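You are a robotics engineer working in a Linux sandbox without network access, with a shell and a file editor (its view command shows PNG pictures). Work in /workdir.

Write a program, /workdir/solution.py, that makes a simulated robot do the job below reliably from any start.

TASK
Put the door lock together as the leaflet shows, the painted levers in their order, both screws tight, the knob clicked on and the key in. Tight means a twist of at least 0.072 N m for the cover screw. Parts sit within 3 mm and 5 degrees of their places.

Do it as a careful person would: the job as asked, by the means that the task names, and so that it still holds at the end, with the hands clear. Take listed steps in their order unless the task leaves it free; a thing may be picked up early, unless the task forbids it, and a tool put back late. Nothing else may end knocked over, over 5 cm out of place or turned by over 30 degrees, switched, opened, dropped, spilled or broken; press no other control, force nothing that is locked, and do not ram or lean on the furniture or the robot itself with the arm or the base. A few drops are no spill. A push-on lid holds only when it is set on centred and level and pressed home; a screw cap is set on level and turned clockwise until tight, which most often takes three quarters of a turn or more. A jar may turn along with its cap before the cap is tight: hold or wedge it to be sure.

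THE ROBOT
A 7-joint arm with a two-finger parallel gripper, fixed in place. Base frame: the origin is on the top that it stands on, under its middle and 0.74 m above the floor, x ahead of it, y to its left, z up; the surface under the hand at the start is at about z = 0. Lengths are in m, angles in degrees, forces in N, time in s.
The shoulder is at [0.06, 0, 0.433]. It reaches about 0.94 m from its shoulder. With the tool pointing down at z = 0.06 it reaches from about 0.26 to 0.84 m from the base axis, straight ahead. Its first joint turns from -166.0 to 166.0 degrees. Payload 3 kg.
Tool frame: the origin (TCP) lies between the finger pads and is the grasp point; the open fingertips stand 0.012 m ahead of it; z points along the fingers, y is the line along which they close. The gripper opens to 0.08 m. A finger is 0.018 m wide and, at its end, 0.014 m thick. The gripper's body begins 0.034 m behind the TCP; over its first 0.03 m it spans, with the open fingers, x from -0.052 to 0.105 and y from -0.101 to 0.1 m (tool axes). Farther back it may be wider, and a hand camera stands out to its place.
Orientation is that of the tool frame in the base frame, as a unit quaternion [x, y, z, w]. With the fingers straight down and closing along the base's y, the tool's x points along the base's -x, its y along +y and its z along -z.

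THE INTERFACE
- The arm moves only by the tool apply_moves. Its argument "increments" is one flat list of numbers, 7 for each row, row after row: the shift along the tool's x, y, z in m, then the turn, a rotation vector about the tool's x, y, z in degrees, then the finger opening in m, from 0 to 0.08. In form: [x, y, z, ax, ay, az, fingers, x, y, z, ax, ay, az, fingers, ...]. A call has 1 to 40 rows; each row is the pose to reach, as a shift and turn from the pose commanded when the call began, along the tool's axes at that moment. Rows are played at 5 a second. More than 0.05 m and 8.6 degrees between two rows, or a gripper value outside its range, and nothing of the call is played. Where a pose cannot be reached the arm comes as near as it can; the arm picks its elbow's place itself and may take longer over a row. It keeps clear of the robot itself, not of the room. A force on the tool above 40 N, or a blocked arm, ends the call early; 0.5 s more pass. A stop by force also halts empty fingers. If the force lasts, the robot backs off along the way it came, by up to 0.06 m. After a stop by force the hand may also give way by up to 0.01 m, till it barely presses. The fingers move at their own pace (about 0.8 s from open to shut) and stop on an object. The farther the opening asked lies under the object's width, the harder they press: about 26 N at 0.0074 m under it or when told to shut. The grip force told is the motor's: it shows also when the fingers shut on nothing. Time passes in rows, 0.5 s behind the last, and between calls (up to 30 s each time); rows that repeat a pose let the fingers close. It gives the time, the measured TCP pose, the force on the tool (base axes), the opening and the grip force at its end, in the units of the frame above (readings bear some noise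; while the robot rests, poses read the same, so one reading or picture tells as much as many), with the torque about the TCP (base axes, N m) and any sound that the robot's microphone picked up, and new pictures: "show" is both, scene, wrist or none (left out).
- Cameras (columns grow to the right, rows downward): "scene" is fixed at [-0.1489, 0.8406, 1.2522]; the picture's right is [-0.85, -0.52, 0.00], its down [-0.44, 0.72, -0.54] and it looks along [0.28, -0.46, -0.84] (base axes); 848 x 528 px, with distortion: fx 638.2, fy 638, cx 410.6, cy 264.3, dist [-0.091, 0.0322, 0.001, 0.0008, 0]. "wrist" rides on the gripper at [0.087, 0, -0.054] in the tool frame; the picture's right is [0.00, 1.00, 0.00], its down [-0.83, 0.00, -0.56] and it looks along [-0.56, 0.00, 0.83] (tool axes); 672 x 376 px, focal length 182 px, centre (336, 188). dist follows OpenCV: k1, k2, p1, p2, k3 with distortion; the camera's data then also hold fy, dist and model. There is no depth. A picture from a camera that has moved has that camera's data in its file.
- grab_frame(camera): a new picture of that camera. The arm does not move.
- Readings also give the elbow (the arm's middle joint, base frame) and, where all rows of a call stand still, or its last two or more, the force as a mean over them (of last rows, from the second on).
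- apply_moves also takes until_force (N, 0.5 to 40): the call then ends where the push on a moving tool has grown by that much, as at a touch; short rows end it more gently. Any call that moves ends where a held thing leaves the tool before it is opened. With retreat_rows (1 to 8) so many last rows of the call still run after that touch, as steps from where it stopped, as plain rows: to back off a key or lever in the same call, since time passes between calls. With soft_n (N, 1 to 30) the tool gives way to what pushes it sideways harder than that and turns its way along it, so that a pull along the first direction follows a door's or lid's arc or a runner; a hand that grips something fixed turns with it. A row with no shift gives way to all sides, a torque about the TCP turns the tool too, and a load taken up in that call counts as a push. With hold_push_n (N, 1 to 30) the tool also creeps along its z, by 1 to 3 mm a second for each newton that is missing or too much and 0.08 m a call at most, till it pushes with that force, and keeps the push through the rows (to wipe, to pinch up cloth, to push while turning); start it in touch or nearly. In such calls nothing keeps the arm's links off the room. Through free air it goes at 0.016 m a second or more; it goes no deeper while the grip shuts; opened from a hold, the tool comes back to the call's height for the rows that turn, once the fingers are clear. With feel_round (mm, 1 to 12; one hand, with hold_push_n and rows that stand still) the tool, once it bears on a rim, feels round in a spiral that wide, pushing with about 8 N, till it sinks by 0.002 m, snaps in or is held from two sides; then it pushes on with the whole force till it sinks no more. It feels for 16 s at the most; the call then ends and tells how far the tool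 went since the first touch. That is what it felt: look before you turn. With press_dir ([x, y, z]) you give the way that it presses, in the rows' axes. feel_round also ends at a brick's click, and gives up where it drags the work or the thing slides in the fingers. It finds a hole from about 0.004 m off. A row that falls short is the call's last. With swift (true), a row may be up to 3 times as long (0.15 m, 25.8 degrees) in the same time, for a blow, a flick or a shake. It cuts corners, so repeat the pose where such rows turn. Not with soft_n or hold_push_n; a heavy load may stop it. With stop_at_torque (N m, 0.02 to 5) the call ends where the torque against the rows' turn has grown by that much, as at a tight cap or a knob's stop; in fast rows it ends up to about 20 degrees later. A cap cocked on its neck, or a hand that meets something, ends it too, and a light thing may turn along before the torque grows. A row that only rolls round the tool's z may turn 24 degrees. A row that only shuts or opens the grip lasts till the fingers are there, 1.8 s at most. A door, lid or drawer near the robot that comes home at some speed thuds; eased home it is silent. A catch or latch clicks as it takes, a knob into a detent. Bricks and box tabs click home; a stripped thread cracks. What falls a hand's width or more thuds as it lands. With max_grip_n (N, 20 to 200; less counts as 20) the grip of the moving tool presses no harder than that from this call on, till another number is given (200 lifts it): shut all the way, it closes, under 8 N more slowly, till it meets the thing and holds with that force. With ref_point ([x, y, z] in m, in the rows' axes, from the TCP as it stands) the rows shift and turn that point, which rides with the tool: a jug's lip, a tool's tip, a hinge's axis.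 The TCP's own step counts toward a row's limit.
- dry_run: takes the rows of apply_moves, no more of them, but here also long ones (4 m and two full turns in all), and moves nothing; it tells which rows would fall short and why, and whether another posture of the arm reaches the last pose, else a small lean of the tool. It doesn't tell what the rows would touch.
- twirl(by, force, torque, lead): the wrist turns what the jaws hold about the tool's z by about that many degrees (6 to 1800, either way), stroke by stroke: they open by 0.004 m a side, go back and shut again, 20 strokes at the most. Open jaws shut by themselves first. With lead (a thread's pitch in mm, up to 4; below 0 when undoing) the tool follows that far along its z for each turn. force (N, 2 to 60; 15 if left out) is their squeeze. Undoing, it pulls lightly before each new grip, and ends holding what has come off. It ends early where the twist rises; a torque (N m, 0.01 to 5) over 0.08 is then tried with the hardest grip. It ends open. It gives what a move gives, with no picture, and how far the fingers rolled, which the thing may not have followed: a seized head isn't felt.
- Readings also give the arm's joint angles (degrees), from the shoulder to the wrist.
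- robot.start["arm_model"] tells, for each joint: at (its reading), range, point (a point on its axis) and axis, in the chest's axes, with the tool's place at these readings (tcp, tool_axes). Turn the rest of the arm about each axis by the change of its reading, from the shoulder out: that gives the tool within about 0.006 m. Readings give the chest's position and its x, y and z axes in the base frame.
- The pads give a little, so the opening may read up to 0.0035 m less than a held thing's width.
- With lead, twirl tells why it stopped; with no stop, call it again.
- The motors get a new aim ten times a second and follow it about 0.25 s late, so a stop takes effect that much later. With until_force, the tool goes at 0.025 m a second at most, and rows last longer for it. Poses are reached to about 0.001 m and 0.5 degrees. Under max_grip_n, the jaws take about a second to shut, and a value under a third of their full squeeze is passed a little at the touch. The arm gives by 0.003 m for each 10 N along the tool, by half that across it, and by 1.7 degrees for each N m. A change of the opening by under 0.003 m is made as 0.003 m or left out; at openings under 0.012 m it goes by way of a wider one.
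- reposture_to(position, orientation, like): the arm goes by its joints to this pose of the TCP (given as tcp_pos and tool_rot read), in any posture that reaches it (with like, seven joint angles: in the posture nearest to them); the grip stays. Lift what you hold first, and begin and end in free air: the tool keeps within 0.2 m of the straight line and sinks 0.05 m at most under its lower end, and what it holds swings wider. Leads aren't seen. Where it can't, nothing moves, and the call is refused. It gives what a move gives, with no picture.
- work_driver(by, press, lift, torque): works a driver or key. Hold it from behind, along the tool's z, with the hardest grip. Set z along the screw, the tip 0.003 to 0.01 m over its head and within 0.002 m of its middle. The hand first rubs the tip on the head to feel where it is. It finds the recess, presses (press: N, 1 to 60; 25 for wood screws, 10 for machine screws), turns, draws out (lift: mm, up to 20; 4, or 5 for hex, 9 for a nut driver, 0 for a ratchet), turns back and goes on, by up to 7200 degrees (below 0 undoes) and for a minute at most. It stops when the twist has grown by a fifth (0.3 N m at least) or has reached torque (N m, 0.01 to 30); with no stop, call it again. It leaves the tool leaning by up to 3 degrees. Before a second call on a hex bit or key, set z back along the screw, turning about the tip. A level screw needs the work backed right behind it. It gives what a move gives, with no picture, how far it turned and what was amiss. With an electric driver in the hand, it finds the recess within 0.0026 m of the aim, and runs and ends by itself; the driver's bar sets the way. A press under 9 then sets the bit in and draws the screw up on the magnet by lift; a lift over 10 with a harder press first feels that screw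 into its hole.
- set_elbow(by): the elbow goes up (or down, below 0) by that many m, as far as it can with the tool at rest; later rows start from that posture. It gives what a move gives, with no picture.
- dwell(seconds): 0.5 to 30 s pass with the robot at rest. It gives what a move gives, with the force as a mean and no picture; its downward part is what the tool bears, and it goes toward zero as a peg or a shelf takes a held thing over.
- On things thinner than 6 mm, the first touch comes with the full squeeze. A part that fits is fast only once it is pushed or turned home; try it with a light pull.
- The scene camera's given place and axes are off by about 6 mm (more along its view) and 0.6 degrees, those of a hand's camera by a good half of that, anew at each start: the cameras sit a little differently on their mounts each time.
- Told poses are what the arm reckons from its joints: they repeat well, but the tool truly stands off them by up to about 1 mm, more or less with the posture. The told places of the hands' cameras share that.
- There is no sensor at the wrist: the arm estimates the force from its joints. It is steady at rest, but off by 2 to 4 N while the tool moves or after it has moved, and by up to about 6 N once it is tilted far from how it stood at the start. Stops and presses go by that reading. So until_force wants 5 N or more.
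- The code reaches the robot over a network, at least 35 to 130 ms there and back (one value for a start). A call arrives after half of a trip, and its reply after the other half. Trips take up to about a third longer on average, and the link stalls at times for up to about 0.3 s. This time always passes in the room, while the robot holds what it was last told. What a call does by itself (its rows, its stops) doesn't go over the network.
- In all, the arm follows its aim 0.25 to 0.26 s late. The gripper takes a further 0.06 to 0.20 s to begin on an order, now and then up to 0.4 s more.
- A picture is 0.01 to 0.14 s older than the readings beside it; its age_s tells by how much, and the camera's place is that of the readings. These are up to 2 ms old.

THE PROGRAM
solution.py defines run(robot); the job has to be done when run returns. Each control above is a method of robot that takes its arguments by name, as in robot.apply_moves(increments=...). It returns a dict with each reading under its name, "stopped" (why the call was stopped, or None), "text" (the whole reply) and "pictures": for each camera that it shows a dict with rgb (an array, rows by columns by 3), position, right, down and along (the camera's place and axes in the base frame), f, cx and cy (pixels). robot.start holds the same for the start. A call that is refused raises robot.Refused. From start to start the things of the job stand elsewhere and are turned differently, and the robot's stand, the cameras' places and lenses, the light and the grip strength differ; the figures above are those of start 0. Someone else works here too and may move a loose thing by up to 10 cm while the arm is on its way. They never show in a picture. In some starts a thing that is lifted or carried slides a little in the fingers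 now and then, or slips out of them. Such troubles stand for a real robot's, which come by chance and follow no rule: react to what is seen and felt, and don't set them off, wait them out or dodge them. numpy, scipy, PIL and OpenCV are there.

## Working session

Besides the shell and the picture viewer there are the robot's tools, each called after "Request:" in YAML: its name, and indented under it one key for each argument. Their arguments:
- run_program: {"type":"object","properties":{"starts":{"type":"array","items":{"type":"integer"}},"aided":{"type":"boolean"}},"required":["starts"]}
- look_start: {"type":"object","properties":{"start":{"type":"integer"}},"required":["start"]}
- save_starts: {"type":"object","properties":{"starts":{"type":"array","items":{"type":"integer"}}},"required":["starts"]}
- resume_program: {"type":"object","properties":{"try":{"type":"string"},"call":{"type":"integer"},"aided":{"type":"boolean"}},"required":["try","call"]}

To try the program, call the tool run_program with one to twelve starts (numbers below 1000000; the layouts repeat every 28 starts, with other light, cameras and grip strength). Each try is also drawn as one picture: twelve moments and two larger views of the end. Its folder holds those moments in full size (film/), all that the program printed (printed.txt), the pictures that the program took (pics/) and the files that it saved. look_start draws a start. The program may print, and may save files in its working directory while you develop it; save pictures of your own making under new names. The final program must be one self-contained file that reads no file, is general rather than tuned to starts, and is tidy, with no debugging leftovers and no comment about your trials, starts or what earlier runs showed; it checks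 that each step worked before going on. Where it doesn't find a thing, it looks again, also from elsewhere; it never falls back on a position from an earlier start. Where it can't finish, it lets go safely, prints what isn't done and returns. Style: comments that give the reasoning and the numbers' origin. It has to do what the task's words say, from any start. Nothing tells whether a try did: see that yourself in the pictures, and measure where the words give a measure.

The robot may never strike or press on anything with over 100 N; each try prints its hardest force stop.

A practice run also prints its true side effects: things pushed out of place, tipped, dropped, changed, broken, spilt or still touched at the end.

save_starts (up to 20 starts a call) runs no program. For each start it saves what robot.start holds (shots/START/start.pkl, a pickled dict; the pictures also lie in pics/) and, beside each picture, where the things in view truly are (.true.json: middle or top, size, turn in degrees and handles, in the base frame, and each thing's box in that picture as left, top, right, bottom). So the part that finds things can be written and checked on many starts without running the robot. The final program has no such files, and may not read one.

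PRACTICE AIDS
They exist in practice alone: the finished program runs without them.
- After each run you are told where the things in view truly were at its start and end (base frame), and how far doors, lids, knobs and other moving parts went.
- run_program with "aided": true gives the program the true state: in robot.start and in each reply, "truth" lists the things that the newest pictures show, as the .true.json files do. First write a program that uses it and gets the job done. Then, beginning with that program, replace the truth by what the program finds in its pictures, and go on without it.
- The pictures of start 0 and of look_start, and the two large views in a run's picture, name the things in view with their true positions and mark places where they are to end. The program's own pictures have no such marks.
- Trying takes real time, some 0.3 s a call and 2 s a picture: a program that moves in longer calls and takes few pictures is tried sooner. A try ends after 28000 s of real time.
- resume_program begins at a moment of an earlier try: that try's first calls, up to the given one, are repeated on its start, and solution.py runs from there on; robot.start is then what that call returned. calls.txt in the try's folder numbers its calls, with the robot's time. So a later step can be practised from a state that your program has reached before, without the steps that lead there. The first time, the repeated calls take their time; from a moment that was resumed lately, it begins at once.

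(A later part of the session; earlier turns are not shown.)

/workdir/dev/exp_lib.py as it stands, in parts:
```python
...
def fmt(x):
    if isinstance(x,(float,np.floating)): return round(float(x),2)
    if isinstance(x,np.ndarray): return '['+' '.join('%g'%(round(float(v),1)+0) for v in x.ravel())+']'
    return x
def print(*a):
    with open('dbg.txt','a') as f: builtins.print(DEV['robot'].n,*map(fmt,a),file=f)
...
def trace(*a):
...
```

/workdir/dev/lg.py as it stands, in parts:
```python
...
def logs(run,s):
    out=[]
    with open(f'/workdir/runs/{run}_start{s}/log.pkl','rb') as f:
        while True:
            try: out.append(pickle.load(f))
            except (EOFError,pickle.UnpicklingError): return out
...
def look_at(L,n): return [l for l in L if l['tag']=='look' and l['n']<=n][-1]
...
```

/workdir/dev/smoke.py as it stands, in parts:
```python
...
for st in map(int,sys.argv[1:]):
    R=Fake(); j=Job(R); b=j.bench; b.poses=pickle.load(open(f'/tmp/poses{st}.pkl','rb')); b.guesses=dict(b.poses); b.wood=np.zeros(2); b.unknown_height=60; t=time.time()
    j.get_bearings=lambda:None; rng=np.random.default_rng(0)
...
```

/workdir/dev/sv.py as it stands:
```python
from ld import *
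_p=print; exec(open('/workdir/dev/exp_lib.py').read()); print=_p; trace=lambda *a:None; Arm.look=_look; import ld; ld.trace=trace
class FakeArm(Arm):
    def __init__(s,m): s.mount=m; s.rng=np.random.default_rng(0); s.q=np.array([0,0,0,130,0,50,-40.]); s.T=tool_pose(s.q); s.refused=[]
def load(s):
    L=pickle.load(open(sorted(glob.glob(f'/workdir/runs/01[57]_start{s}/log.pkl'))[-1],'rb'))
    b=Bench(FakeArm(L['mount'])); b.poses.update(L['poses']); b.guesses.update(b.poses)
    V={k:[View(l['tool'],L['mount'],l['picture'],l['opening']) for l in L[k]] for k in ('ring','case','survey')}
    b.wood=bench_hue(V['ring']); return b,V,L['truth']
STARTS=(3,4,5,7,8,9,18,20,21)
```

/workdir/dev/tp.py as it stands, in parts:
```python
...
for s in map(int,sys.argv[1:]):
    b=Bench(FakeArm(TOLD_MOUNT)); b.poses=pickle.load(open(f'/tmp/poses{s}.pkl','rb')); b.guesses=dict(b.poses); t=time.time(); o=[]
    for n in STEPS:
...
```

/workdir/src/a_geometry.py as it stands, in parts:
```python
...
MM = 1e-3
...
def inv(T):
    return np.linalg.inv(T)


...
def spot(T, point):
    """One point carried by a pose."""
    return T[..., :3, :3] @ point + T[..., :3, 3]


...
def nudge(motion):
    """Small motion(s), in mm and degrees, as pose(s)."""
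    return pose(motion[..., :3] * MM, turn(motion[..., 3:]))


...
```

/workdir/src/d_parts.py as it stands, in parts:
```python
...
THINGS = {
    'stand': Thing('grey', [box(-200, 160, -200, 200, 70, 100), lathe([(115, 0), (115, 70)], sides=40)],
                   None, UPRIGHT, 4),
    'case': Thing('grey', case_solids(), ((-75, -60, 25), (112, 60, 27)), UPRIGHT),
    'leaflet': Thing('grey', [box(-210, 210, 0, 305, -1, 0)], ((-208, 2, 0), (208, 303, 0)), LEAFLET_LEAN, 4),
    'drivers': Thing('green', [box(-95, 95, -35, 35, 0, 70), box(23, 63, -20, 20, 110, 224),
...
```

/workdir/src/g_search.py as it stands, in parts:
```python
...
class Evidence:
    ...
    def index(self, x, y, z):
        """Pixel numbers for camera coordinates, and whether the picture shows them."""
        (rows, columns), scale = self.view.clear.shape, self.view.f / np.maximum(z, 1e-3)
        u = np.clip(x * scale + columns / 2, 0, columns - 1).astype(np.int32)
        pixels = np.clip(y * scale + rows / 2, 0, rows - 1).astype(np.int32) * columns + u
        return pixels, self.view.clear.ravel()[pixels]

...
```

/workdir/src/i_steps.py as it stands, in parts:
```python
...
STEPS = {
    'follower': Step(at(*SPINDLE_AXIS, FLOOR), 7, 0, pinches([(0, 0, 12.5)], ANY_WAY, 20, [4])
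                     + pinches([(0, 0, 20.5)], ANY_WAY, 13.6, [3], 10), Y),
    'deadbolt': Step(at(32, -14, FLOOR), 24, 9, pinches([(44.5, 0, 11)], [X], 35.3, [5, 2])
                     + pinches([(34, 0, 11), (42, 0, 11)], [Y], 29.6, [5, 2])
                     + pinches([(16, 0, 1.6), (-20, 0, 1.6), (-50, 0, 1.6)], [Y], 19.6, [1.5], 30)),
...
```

```bash
cd /workdir/runs; ls 012_start14 011_start14 | head -30; grep -l -i knob 0{08,09,10,11,12}_start14/*.txt; for r in 010 011 012; do echo == $r; cat ${r}_start14/dbg.txt ${r}_start14/printed.txt 2>/dev/null | grep -i -n -A9 -E "spindle|rose|knob" | cut -c1-200 | tail -42; done
```

```text
011_start14:
calls.txt
dbg.txt
film
film.png
log.pkl
pics
printed.txt
solution.py

012_start14:
calls.txt
dbg.txt
film
film.png
log.pkl
pics
printed.txt
solution.py
012_start14/dbg.txt
== 010
12:     the twist at the wrist rose to the torque asked for ['clock: 561.3', 'tcp_pos: [0.4851, -0.0143, 0.0601]', 'ft_force: [-0.4, 0.8, 0.9]', 'wrist_torque: [-0.19, -0.06, 0.01]', 'gripper_width: 0
13-    at [  0.46  -0.47   1.37   0.02  -0.28 122.17]
14-[([0.485, -0.014, 0.044], [0.036, 0.052], 7.0, 0)]
15-screw grip yaw 180.0
16-    fit [  0.09   1.06   2.19  -8.7  -80.88  -7.38] 0.53
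17-    down err [ 0.  0.  0. -0.  0.  0.] F [-1.4  0.   1. ] w 20.6 0.2 stopped in row 2: the force on the tool chang 
18-    shut err [ 0.34  0.56 -0.11 -0.18  0.09 -0.05] F [-1.5  0.5  1. ] w 0.0 30.9  
19-    held [ 21.27   2.41  27.55   5.82 -51.87   3.57] 0.69
20-    SLID?
21-    SLID?
== 011
== 012
35:spindle grip yaw -90.0
36-    fit [ 0.17  0.19 -0.09 -0.04 -0.11  0.26] 0.58
37-    down err [ 0.07  0.1  -0.01  0.11  0.   -0.17] F [-0.6  0.3 -0.3] w 20.4 0.0  
38-    shut err [ 0.5   0.35 -0.26 -0.07 -0.12 -0.26] F [-0.8  0.4  0.1] w 7.4 40.6  
39-    held [ 1.44 -0.38 -0.26 -0.11  0.09 -0.27] 0.5
40-    case [-0.33 -0.23  0.46 -0.    0.   -0.01] 0.63 held [ 1.5  -0.33 -0.23 -0.35  0.16 -0.24] 0.81 off [ 0.18  0.72 26.74  0.03  0.    0.09]
41-    case [ 0.06  0.2  -0.16 -0.    0.   -0.02] 0.63 held [ 1.56 -0.36 -0.23 -0.45  0.28 -0.23] 0.86 off [-0.34 -0.22 26.78 -0.09  0.09  0.11]
42-    in err [ 0.  0.  0.  0. -0. -0.] F [-0.7  0.7  0.8] w 7.4 40.2 stopped in row 5: the force on the tool chang 
43-    at [ 0.07 -0.39 25.42 -0.15  0.15  0.13]
44-     ['clock: 539.5', 'tcp_pos: [0.5388, -0.0681, 0.0973]', 'ft_force: [-0.7, 0.7, 0.8]', 'wrist_torque: [-0.09, -0.11, -0.06]', "stopped in row 5: the force on the tool changed by as much as was a
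--
52:rose grip yaw -90.0
53-    fit [  1.82  -0.2    5.96   2.93 -14.63  -0.51] 0.8
54-    down err [ 0.  0.  0.  0. -0.  0.] F [0.3 0.7 0.8] w 52.1 0.1 stopped in row 7: the force on the tool chang 
55-    shut err [ 0.33  0.09  0.19  0.02  0.39 -0.11] F [ 0.7  0.7 -0.1] w 38.6 40.3  
56-    held [-0.49 -0.21  5.13 -0.23 -0.46 -1.35] 0.81
57-    case [ 0.24 -0.12  0.09 -0.01  0.   -0.02] 0.79 held [ 0.06 -0.25  5.21 -0.03 -0.23 -1.41] 0.77 off [ 0.17  0.64 37.   -0.03 -0.42 -0.14]
58-    case [ 0.1   0.02  0.02 -0.01 -0.    0.01] 0.8 held [ 0.06 -0.24  5.19  0.03 -0.23 -1.44] 0.78 off [-0.32  0.09 36.67  0.23 -0.06 -0.11]
59-    in err [ 0.  0.  0. -0.  0.  0.] F [-1.1  1.   2.1] w 38.4 38.9 stopped in row 27: the force on the tool chan 
60-    at [-0.59  0.23  0.19  0.17  0.11  0.01]
61-     ['clock: 598.0', 'tcp_pos: [0.5378, -0.0687, 0.0661]', 'ft_force: [-1.1, 1.0, 2.1]', 'wrist_torque: [-0.19, -0.12, 0.03]', "stopped in row 27: the force on the tool changed by as much as was a
--
67:knob grip yaw 180.0
68-    fit [ 0.94  0.41  0.08 -0.03  0.07 -0.43] 0.61
69-    down err [ 0.03 -0.14  0.22 -0.13 -0.28  0.25] F [-1.1  0.6  0.8] w 45.1 0.1  
70-    shut err [ 0.7   0.05  0.29 -0.36 -0.18 -0.2 ] F [-1.   0.8  1. ] w 31.9 40.2  
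71-    held [-0.18 -0.45  0.28 -0.1   0.38  0.22] 0.48
72-    case [-0.49 -0.64 -0.34 -0.    0.01 -0.15] 0.68 held [-0.13 -0.55  0.17 -0.23  0.42  0.99] 0.55 off [ 0.53  0.8  26.97 -0.4  -0.01 -0.63]
73-    case [-0.36  0.17 -0.04  0.    0.    0.08] 0.78 held [-0.1  -0.6   0.14 -0.26  0.45  1.36] 0.56 off [ 0.17  0.   27.08  0.2   0.21 -0.21]
74-    in err [ 0.  0.  0. -0.  0. -0.] F [-0.1  0.7  0.9] w 31.9 40.2 stopped in row 19: the force on the tool chan 
75-    at [ 0.33  0.17  2.52  0.23 -0.06 -0.1 ]
76-     ['clock: 667.1', 'tcp_pos: [0.5378, -0.0689, 0.0975]', 'ft_force: [-0.1, 0.7, 0.9]', 'wrist_torque: [-0.11, -0.05, 0.07]', "stopped in row 19: the force on the tool changed by as much as was a
```

```bash
cd /workdir/dev; cat > t.py <<'E'
from lg import *
import re,collections
H=collections.defaultdict(list)
for run in ('018','019','020'):
  for d in sorted(glob.glob(f'/workdir/runs/{run}_start*')):
    s=d.split('start')[1]; L=logs(run,s); sight=None
    for l in open(d+'/dbg.txt'):
        w=l.split()
        if len(w)<2: continue
        if w[1]=='sight': sight=np.array(re.search(r'\[(.*?)\]',l).group(1).split(),float)
        if w[1]=='peck':
            n=int(w[0]); e=[x for x in L if x['tag']==w[1] and x['n']==n][0]; lk=look_at(L,n); name=e['name']
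            case=lk['poses']['case']@nudge(sight); S=THINGS[name]; m=re.search(r'\((.*?), (.*?)\) (\S+) (\S+) (\S+)',l)
            g=inv(lk['hold'])[:3,3]; h=(spot(e['T'],g)-spot(case@STEPS[name].seat,g))[2]/MM
            H[name].append('%.1f%s'%(h,'' if m.group(5)=='True' else 'f')+('/%g'%float(m.group(3)) if float(m.group(3)) else ''))
for n in H: print(n,' '.join(sorted(H[n],key=lambda x:float(re.match(r'-?[\d.]+',x).group()))))
E
python3 t.py
```

```text
follower 0.3 0.3 0.4 0.5 0.5 0.5 0.5f 0.6 0.7 0.8 0.9 0.9 1.2 1.2 1.3 1.4 3.3 3.5 4.1 4.1 4.2 4.5 4.8 4.8 4.9 4.9 5.4 6.3
deadbolt 0.6 0.7 0.8 0.8 1.1 1.1 1.1 1.4 1.5 1.5 1.5 1.6 1.6 1.7 1.8 1.9 2.3 2.6 2.6 3.2 3.2 4.3 4.5 4.5 4.6 7.5 9.7 18.1 18.2 18.2 18.4 19.0 19.1 19.1 19.3 19.3 19.4 19.8 19.9 19.9 19.9 20.3 20.3 20.3 20.4
red lever -0.6f -0.1f 0.5 1.3/0.5 1.5/1 1.7/1 1.8/1 1.8/1 1.9/0.5 2.0/0.5 2.1/1 2.1/1 2.9/2 2.9/1.5 6.4
blue lever -1.1f -0.4/0.5 -0.3f 0.6 0.9/0.5 1.0 1.7f/1 1.7f/1.5 1.8/1.5 1.9/1.5 1.9 1.9 2.0 2.0 2.1 2.1/1.5 2.2 3.1 9.7 10.2 10.2 10.2 10.3 10.4 11.0
yellow lever -1.2 -0.7 0.8 1.1/0.5 1.2 1.3 1.4 1.5/1 1.8/1 1.9/2 1.9/1 2.0 2.2/1.5 2.3 7.0
green lever 1.0/1 1.2/1 1.4/1 1.6/1 1.7 1.7/1.5 1.8/1.5 1.9/2 1.9/2 1.9/1 2.0/1 2.3/2 2.5/2 2.8f/2.5
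orange lever -0.8f -0.7 -0.5 -0.3 -0.1 0.1 0.3f/0.5 0.6 0.9/0.5 1.5/1 1.6f/2 1.9/2 1.9 2.3
snib -0.6 -0.1 -0.1 -0.1 -0.0f 0.3 0.4 0.4 0.4 0.8 0.9 1.0 1.6 11.5 17.5 18.0 18.5 18.8 18.8
spring 0.6f 1.3 1.4 2.1 2.7 3.0/2.5 3.1/2.5 3.6/2 4.0/2 4.3/2 5.6/4 10.1/4.5 10.1/4 10.2/4.5 10.2/4.5 10.2/4.5 10.3/4 10.4/4 12.1 13.1 13.1 13.5/4 13.9/4 14.0 14.7/4 14.7/4 15.0/4
latch bolt 0.3f 0.4 0.5 0.5 0.5 0.6 1.0 2.4 6.3f/7.5 7.9/7.5 8.7f/8 9.3 13.5 14.5 15.8 15.9 16.3 16.9 20.0 20.1 20.3 22.0
cover 0.3 0.4 0.5 0.7 0.7 0.8 0.8 1.0 1.4 1.5 1.5 1.9 2.5 2.6 2.8 2.8 3.2 3.4
first screw -0.1 0.3 0.6 0.8 2.3 3.0 3.0 3.3 3.7 4.0 4.3 4.3 4.5 4.8 6.4 7.7/0.5 7.9/0.5
second screw -0.5 -0.1 0.6 2.3/1 2.4 6.0 6.1 6.1 6.1 6.1 6.3 6.4
keep 5.0/1 5.0/5 5.2f/6
key 0.7 0.7 3.8 27.6 27.7 28.0 28.3 28.7 28.7 28.8 29.0 29.0 29.2 29.4
```

```bash
cd /workdir/runs; sed -n '44,51p;76,90p' 012_start14/dbg.txt | cut -c1-520; grep -n "feel_round\|hold_push" 012_start14/solution.py | cut -c1-200; grep -h "feel_round" 020_start1/trace.txt 020_start17/trace.txt | cut -c1-420 | head -4
```

```text
     ['clock: 539.5', 'tcp_pos: [0.5388, -0.0681, 0.0973]', 'ft_force: [-0.7, 0.7, 0.8]', 'wrist_torque: [-0.09, -0.11, -0.06]', "stopped in row 5: the force on the tool changed by as much as was asked; the commanded pose now lies on the row's line, as far along as the tool got"]
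     ['clock: 545.9', 'tcp_pos: [0.5379, -0.0678, 0.0729]', 'ft_force: [-0.9, 0.4, 1.2]', 'wrist_torque: [-0.06, -0.11, 0.13]', 'the tool went since the first touch: [-0.002, 0.0016, -0.0225]', 'stopped in row 5: it sank and bears again, or is held from two sides; the commanded pose is now the measured one']
    at [-0.55 -1.52  1.05 -1.01 -0.12  0.17]
     ['clock: 547.2', 'tcp_pos: [0.538, -0.0678, 0.0729]', 'ft_force: [-0.8, -0.1, 1.5]', 'wrist_torque: [-0.11, -0.1, 0.11]', "stopped in row 2: the force on the tool changed by as much as was asked; the commanded pose now lies on the row's line, as far along as the tool got"]
    at [-0.48 -1.45  1.05 -1.01 -0.12  0.17]
    open err [ 0.  0.  0. -0. -0.  0.] F [-0.6  0.   0.8] w 12.5 0.0  
    END fit [-0.2  -0.87  1.15 -0.62 -0.23 -0.09] 0.67
    END truth [-0.09  0.1   0.89  0.    0.    0.13] [0.025, 0.081] 0
     ['clock: 667.1', 'tcp_pos: [0.5378, -0.0689, 0.0975]', 'ft_force: [-0.1, 0.7, 0.9]', 'wrist_torque: [-0.11, -0.05, 0.07]', "stopped in row 19: the force on the tool changed by as much as was asked; the commanded pose now lies on the row's line, as far along as the tool got"]
     ['clock: 684.7', 'tcp_pos: [0.5376, -0.0695, 0.0948]', 'ft_force: [1.5, 3.8, -3.1]', 'wrist_torque: [-0.26, -0.03, 0.03]', 'the tool went since the first touch: [-0.0004, -0.0004, -0.0026]', 'heard: snap', 'stopped in row 5: it sank and bears again, or is held from two sides; the commanded pose is now the measured one']
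    at [ 0.52  0.39 -0.18  1.42  0.08 -0.2 ]
     ['clock: 685.5', 'tcp_pos: [0.5377, -0.0694, 0.0947]', 'ft_force: [1.3, 6.2, 0.9]', 'wrist_torque: [-0.24, 0.02, 0.05]']
    at [ 0.52  0.54 -0.28  1.42  0.08 -0.09]
    open err [-0.4  -1.1   0.72  0.15  0.06  0.11] F [ 0.4  1.4 -0.4] w 36.7 0.1  
    END fit [ 0.63  1.8   1.2   2.17 -0.03  1.9 ] 0.57
    END truth [-0.32 -0.02  1.16  0.    0.    2.21] [0.058, 0.106] 0
623:        yielded = self.stopped or 'hold_push_n' in options or 'soft_n' in options
758:                e.look(n+' stuck'); a.play([a.aim]*5,hold_push_n=20 if n=='knob' else 8,feel_round=3); extra(a.reply); e.where(seat)
245 99.0s apply_moves {'increments': (5, [0.0, 0.0, 0.0, 0.0, -0.0, -0.0, 0.0]), 'hold_push_n': 8, 'press_dir': [-0.154, -0.008, 0.988], 'feel_round': 3} -> t=378.9 p=[0.2728, 0.1779, 0.1123] F=[6.1, 2.6, 5.2] w=0.0049 q=[4, 34, 41, 144, 132, -21, -90]  the tool went since the first touch: [-0.0004, -0.0023, -0.0012]
254 47.1s apply_moves {'increments': (5, [-0.0, -0.0, 0.0, 0.0, 0.0, -0.0, 0.0]), 'hold_push_n': 8, 'press_dir': [0.012, -0.006, 1.0], 'feel_round': 3} -> t=394.5 p=[0.2736, 0.1801, 0.0907] F=[-1.2, 0.4, 1.8] w=0.0049 q=[46, 27, 9, 150, 123, -5, -69] stopped in row 5: it sank and bears again, or is held from two sides; the commanded pose is now the measured one the tool went since the first touch: [0.0009, 0.0005, -0
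263 32.7s apply_moves {'increments': (5, [0.0, 0.0, 0.0, 0.0, 0.0, -0.0, 0.0]), 'hold_push_n': 8, 'press_dir': [0.006, -0.002, 1.0], 'feel_round': 3} -> t=409.6 p=[0.2734, 0.1812, 0.0907] F=[-0.3, -0.1, 1.8] w=0.0049 q=[44, 28, 11, 150, 120, -6, -66] stopped in row 5: it sank and bears again, or is held from two sides; the commanded pose is now the measured one the tool went since the first touch: [0.0014, 0.0018, -0
272 23.8s apply_moves {'increments': (5, [0.0, -0.0, -0.0, -0.0, 0.0, 0.0, 0.0]), 'hold_push_n': 8, 'press_dir': [0.01, -0.002, 1.0], 'feel_round': 3} -> t=423.9 p=[0.2731, 0.1794, 0.0908] F=[-0.2, 0.8, 1.4] w=0.0049 q=[50, 27, 5, 151, 120, -3, -64] stopped in row 5: it sank and bears again, or is held from two sides; the commanded pose is now the measured one the tool went since the first touch: [0.0006, -0.0009, -0
```

```bash
cd /workdir/dev; cat > t.py <<'E'
from lg import *
import re,collections
for run in ('019','020'):
  for d in sorted(glob.glob(f'/workdir/runs/{run}_start*')):
    s=d.split('start')[1]; L=None; tr={int(l.split()[0]):l for l in open(d+'/trace.txt') if l[0].isdigit()}
    for l in open(d+'/dbg.txt'):
        w=l.split()
        if len(w)>2 and w[1]=='dragged':
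            L=L or logs(run,s); n=int(w[0]); name='cover' if w[2]=='cover' else ' '.join(w[2:4]); T=[e for e in L if e['tag']=='inspect' and e['name']==name and e['n']<n][-1]['T']
            p=lambda k:np.array(eval(re.search(r'p=(\[.*?\])',tr[k]).group(1)))
            pd=eval(re.search(r"press_dir': (\[.*?\])",tr[n]).group(1))
            print(run,s,n,name,fmt(spot(inv(T),p(n-1))[:2]/MM),fmt(((p(n)-p(n-1))@T[:3,:3])[:2]/MM),'pitch',round(np.degrees(np.arcsin(pd[0]))),re.search(r'\(\d+, \[(.*?,.*?),',tr[n]).group(1),re.search(r'F=\[.*?\] w=\S+',tr[n]).group(),'STOP' if 'stopped' in l else 'ok',l[l.index('vs'):].strip())
E
python3 t.py
```

```text
019 0 627 cover [10.2 23.2] [3.3 2.5] pitch 0 154.0, 184.1 F=[2.4, 0.3, -1.3] w=0.0 STOP vs [82.3 -225.1 -0.4 -0.1 0]
019 0 668 cover [-7.4 4.6] [3.2 0.4] pitch -42 -89.0, -207.9 F=[0.9, 0.1, -0.6] w=0.0 STOP vs [42.9 -234.6 -0.7 -0.5 0]
019 0 693 cover [22.4 26.7] [5.6 0.6] pitch 0 -37.9, 216.7 F=[2.8, -1.4, 0.7] w=0.0 STOP vs [39.4 -214.5 -0.4 0.7 0]
019 0 712 cover [-6.8 3.9] [10.6 3.4] pitch 20 -36.3, 216.6 F=[1.5, 0.0, -0.9] w=0.0 STOP vs [39.4 -213.3 -0.7 0.3 0]
019 0 733 cover [1.3 10.9] [7 2.9] pitch -42 -56.4, -206.6 F=[1.4, 0.5, -0.1] w=0.0 STOP vs [75 -205.4 -0.6 -0.1 0]
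019 0 753 cover [33.9 29] [200.4 86.8] pitch 0 141.9, 168.2 F=[-1.5, 3.9, 9.7] w=0.0 ok vs [-0.5 -10.4 -0.3 2.7 0]
019 11 643 second screw [14.5 -1.4] [4.2 -35.8] pitch 0 39.4, 6.9 F=[-0.3, 3.3, 8.0] w=0.0 ok vs [3.5 3.8 -1.5 0 12.7]
019 11 782 cover [12.3 6.4] [26.5 6.4] pitch 0 61.3, 51.4 F=[-1.2, 1.6, -1.3] w=0.002 STOP vs [12.4 -74.2 -1 0.2 0]
019 11 812 cover [4.8 -15.6] [3.4 -1.9] pitch 0 -0.0, 140.0 F=[1.6, 0.9, -0.3] w=0.0 STOP vs [-89.5 -105.6 -0.5 -0.5 0]
019 11 831 cover [6.3 2.6] [0.8 0.6] pitch 0 -10.6, 59.1 F=[2.8, 1.4, 0.7] w=0.0002 STOP vs [29 -50.4 -1.1 0 0]
019 11 853 cover [6 4.8] [3.9 1.4] pitch 0 -60.0, 0.2 F=[2.5, 1.9, 2.4] w=0.0 STOP vs [28.8 -48.2 -0.8 0 0]
019 13 627 cover [1.4 0.4] [10.5 0.2] pitch 0 25.7, 30.6 F=[-0.6, 1.8, 1.5] w=0.0038 STOP vs [12.7 -32.1 -0.6 0.1 0]
019 19 778 cover [16.7 0] [1.9 -0.7] pitch 0 104.1, 59.8 F=[0.2, -2.6, 0.4] w=0.0 STOP vs [40.5 -111.2 -0.5 0.2 0]
019 19 809 cover [32.3 -2.4] [2.9 0.6] pitch 0 103.9, 60.0 F=[0.0, -2.1, 0.6] w=0.0 STOP vs [40.9 -111.2 -0.9 0.2 0]
019 2 975 cover [-1.4 3.5] [3.1 -0.5] pitch -30 -30.2, -196.9 F=[1.2, -1.9, 1.4] w=0.0 STOP vs [-33.4 -197.8 -1 -0.1 0]
019 2 997 cover [40.6 -2.6] [5.3 -0.3] pitch 0 -34.3, 197.0 F=[-0.4, 0.8, 0.4] w=0.0 STOP vs [-34.7 -197.4 -0.6 -0.4 0]
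019 2 1017 cover [-10.1 1.3] [1.5 -0.3] pitch 0 34.9, 196.9 F=[1.2, 3.9, 3.5] w=0.0 STOP vs [-34.5 -196.6 0.1 -0.5 0]
019 22 661 cover [3.1 20] [102.2 93.6] pitch 0 121.1, 70.3 F=[-0.9, 3.4, 10.3] w=0.0 ok vs [0.3 -4.3 -0.6 1.4 0]
019 5 781 cover [3.2 22.5] [40.9 69] pitch 0 78.8, -14.1 F=[1.7, 3.4, 7.5] w=0.0 ok vs [-2.4 -28.8 -0.2 6 0]
019 5 806 cover [3.6 2.8] [3 3.5] pitch 0 12.9, -15.3 F=[-1.6, 2.0, 1.3] w=0.0 STOP vs [-0.6 -19.6 -0.3 0.1 0]
019 5 821 cover [12.2 -5.2] [4.2 5.3] pitch 0 37.6, 13.8 F=[-0.4, 1.2, 1.1] w=0.0 STOP vs [-7.1 -38.8 -0.2 0.2 0]
019 5 845 cover [-2.6 0.9] [5.3 7.3] pitch 0 37.6, 13.6 F=[-1.9, 3.5, 2.1] w=0.0 STOP vs [-7 -38.1 -0.1 0.4 0]
019 5 861 cover [-1.6 11.9] [7.8 16.5] pitch 0 0.0, 20.0 F=[-1.4, 4.0, 6.4] w=0.0 ok vs [-0.7 -14.2 -0.3 -0.7 0]
019 6 603 cover [-9.8 6.4] [-2.5 0.8] pitch 0 30.6, -25.8 F=[1.4, 0.0, 1.2] w=0.0032 STOP vs [20.1 33.5 -0.7 0.1 0]
019 6 624 cover [8.1 22.1] [-1.5 2.4] pitch 0 20.0, -0.0 F=[0.4, -0.6, 0.6] w=0.0 STOP vs [19.1 8 -0.6 0.3 0]
019 6 645 cover [-15.7 6.5] [-1.3 1.3] pitch 0 -6.9, -39.4 F=[0.3, 1.0, 3.7] w=0.0 STOP vs [20.6 34.3 -0.6 0.3 0]
019 6 669 cover [7.9 4.4] [-4.2 3] pitch 0 37.6, -13.5 F=[0.7, 0.8, 1.7] w=0.0 STOP vs [20 34.3 -0.7 0.3 0]
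019 6 691 cover [-22.7 18.5] [-0.7 7.7] pitch 0 20.0, 0.0 F=[-0.4, -0.9, 0.9] w=0.0 STOP vs [18.4 6.9 -0.6 0.2 0]
019 6 709 cover [-5.6 1.7] [-0.5 5.2] pitch -30 -17.3, 0.0 F=[0.0, -1.0, -0.4] w=0.0 STOP vs [18.9 7 -0.6 0.1 0]
019 6 733 cover [19 3.6] [0.7 2.2] pitch 0 17.3, -10.0 F=[0.4, -0.4, 1.9] w=0.0 STOP vs [19.9 -3.5 -0.8 0.1 0]
019 6 757 cover [2.8 23.7] [-2.4 7.8] pitch 0 -9.9, 17.4 F=[1.1, 0.0, 1.6] w=0.0 STOP vs [18.6 7 -0.5 0.1 0]
019 7 261 blue lever [29.7 9.7] [-58.5 -6.9] pitch 0 29.9, -52.0 F=[1.0, 0.1, 0.9] w=0.0 ok vs [-0.8 2 4.4 -0.7 -12]
020 1 71 cover [-18.9 16.5] [-0.8 9.2] pitch 0 60.0, -0.2 F=[-1.4, -0.1, 0.3] w=0.0 STOP vs [59.6 -0.9 -0.3 0 0]
020 1 96 cover [1.7 25.7] [-8.8 58.5] pitch 0 56.3, 20.7 F=[-4.9, 0.5, 10.1] w=0.0 ok vs [3.1 -1 -1 -0.9 0]
020 17 113 cover [18.1 1] [177.7 19.4] pitch 0 -115.7, 137.9 F=[-0.4, 2.1, -0.6] w=0.0 STOP vs [1 -2 -0.7 -0.4 0]
```

```bash
cd /workdir/dev; sed -i "s#/tmp/poses{s}.pkl#poses/{s}.pkl#" tp.py; sed -i "s#/tmp/poses{st}.pkl#poses/{st}.pkl#" smoke.py; (timeout -s INT 500 python3 tp.py 0 1 2 3 4 5 6 7 8 9 > /tmp/a.txt 2>&1 &  timeout -s INT 500 python3 tp.py 10 11 12 13 17 18 19 20 21 22 26 > /tmp/b.txt 2>&1; wait); cat /tmp/a.txt /tmp/b.txt | cut -c1-700
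```

```text
0 5s NONE latch bolt; [keep by cover]; park keep c7 w31+14 p0/0 d0.0 ; drag cover [  41. -237.] p-20 at [-14.   5.]
1 4s [latch  on red le]; park latch  c2 w8+14 p-1/0 d0.0 ; drag cover [ 56. -21.] p0 at [21. 22.]
2 10s [latch  on blue l]; park latch  c1 w8+14 p10/0 d0.0 ; [keep by cover]; park keep c9 w31+14 p0/0 d0.0 ; [first  by cover]; park first  c3 w9+14 p0/0 d0.0 ; drag cover [ -35. -197.] p30 at [-9. 13.]
3 7s drag cover [ 20. -57.] p0 at [26. -7.]; drag second [-40.  -7.] p0 at [-16.  -2.]; park second c82 w9+14 p0/0 d0.0 ; park second c30 w9+14 p38/-25 d0.0 
4 5s NONE latch bolt; [keep by cover]; park keep c13 w31+14 p0/0 d0.0 ; drag cover [ 120. -208.] p0 at [ 9. 39.]
5 4s [latch  on blue l]; park latch  c1 w8+14 p13/0 d0.0 ; drag cover [ -1. -81.] p0 at [21. 22.]
6 7s red le c46 w25+14 p-24/-25 d0.0 ; [latch  on blue l]; park latch  c3 w8+14 p0/0 d0.0 ; yellow c60 w29+14 p38/38 d0.0 ; green  c31 w26+14 p14/15 d1.5 ; NONE spring; [second on cover]; park second c4 w9+14 p0/0 d0.0 ; drag cover [20. 34.] p0 at [-24.   5.]; cover c63 w39+14 p15/15 d0.0 ; knob c25 w54+14 p15/15 d0.0 
7 5s drag blue l [-46.  38.] p0 at [30.  8.]; rose c34 w40+14 p0/0 d0.0 
8 7s drag blue l [  0. 160.] p-20 at [28.  7.]; drag orange [39.  0.] p0 at [42.  6.]; NONE spring; NONE latch bolt; drag keep [-65.  76.] p-20 at [-4. -6.]
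9 5s deadbo c42 w30+14 p25/30 d9.0 ; drag blue l [  0. 140.] p42 at [32.  9.]; drag orange [45. 38.] p0 at [39.  2.]; NONE knob
10 4s [latch  on red le]; park latch  c6 w8+14 p-10/0 d0.0 ; snib c26 w28+14 p38/38 d0.0 ; cover c84 w39+14 p30/30 d0.0 
11 5s spring c29 w13+14 p38/38 d0.5 ; [first  on cover]; park first  c5 w9+14 p13/0 d0.0 ; [second on cover]; CYCLE second screw; park second c84 w9+14 p-15/-15 d0.0 ; second c37 w9+14 p0/67 d2.0 
12 5s [latch  on yellow]; park latch  c2 w8+14 p-8/0 d0.0 ; drag cover [ 20. -57.] p0 at [13. -9.]; cover c65 w39+14 p15/15 d0.0 
13 4s [latch  on yellow]; park latch  c3 w8+14 p-2/0 d0.0 ; drag cover [ 13. -38.] p0 at [13. -9.]
17 5s [latch  on green ]; park latch  c4 w8+14 p15/1 d0.0 ; [keep by cover]; park keep c14 w31+14 p0/0 d0.0 ; drag cover [  -1. -180.] p0 at [-3.  1.]
18 6s [yellow by red le]; park yellow c7 w29+14 p0/0 d0.0 ; [orange by blue l]; [green  by orange]; park green  c8 w26+14 p-23/0 d2.0 ; [orange by blue l]; drag orange [-30.  51.] p0 at [44. -3.]; drag blue l [-245.   88.] p30 at [33.  4.]; blue l c26 w27+14 p15/15 d0.0 ; [second on cover]; park second c3 w9+14 p1/0 d0.0 
19 11s [second on cover]; park second c4 w9+14 p0/0 d0.0 ; [keep by cover]; park keep c11 w31+14 p0/0 d0.0 ; [keep by cover]; park keep c11 w31+14 p0/0 d0.0 ; [keep by cover]; park keep c11 w31+14 p0/0 d0.0 ; [keep by cover]; park keep c11 w31+14 p0/0 d0.0 ; [keep by cover]; park keep c11 w31+14 p0/0 d0.0 ; [keep by cover]; park keep c11 w31+14 p0/0 d0.0 ; [keep by cover]; park keep c11 w31+14 p0/0 d0.0 
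20 8s [latch  on blue l]; park latch  c1 w8+14 p-12/0 d0.0 ; [keep by cover]; park keep c3 w31+14 p0/0 d0.0 ; drag cover [ -1. -80.] p42 at [-3.  2.]; drag cover [ 15. -13.] p0 at [-9. 15.]; [keep on cover]; park keep c5 w31+14 p0/0 d0.0 ; drag rose [  0. 120.] p30 at [ 7. -2.]
21 11s [second on cover]; park second c32 w9+14 p27/30 d0.0 ; drag cover [39. -7.] p0 at [-75.  64.]; NONE cover; spindl c28 w8+14 p-1/0 d0.0 
22 3s [latch  on green ]; park latch  c2 w8+14 p0/0 d0.0 ; drag cover [  47. -132.] p0 at [21. 22.]
26 3s cover c88 w39+14 p30/30 d0.0 
```

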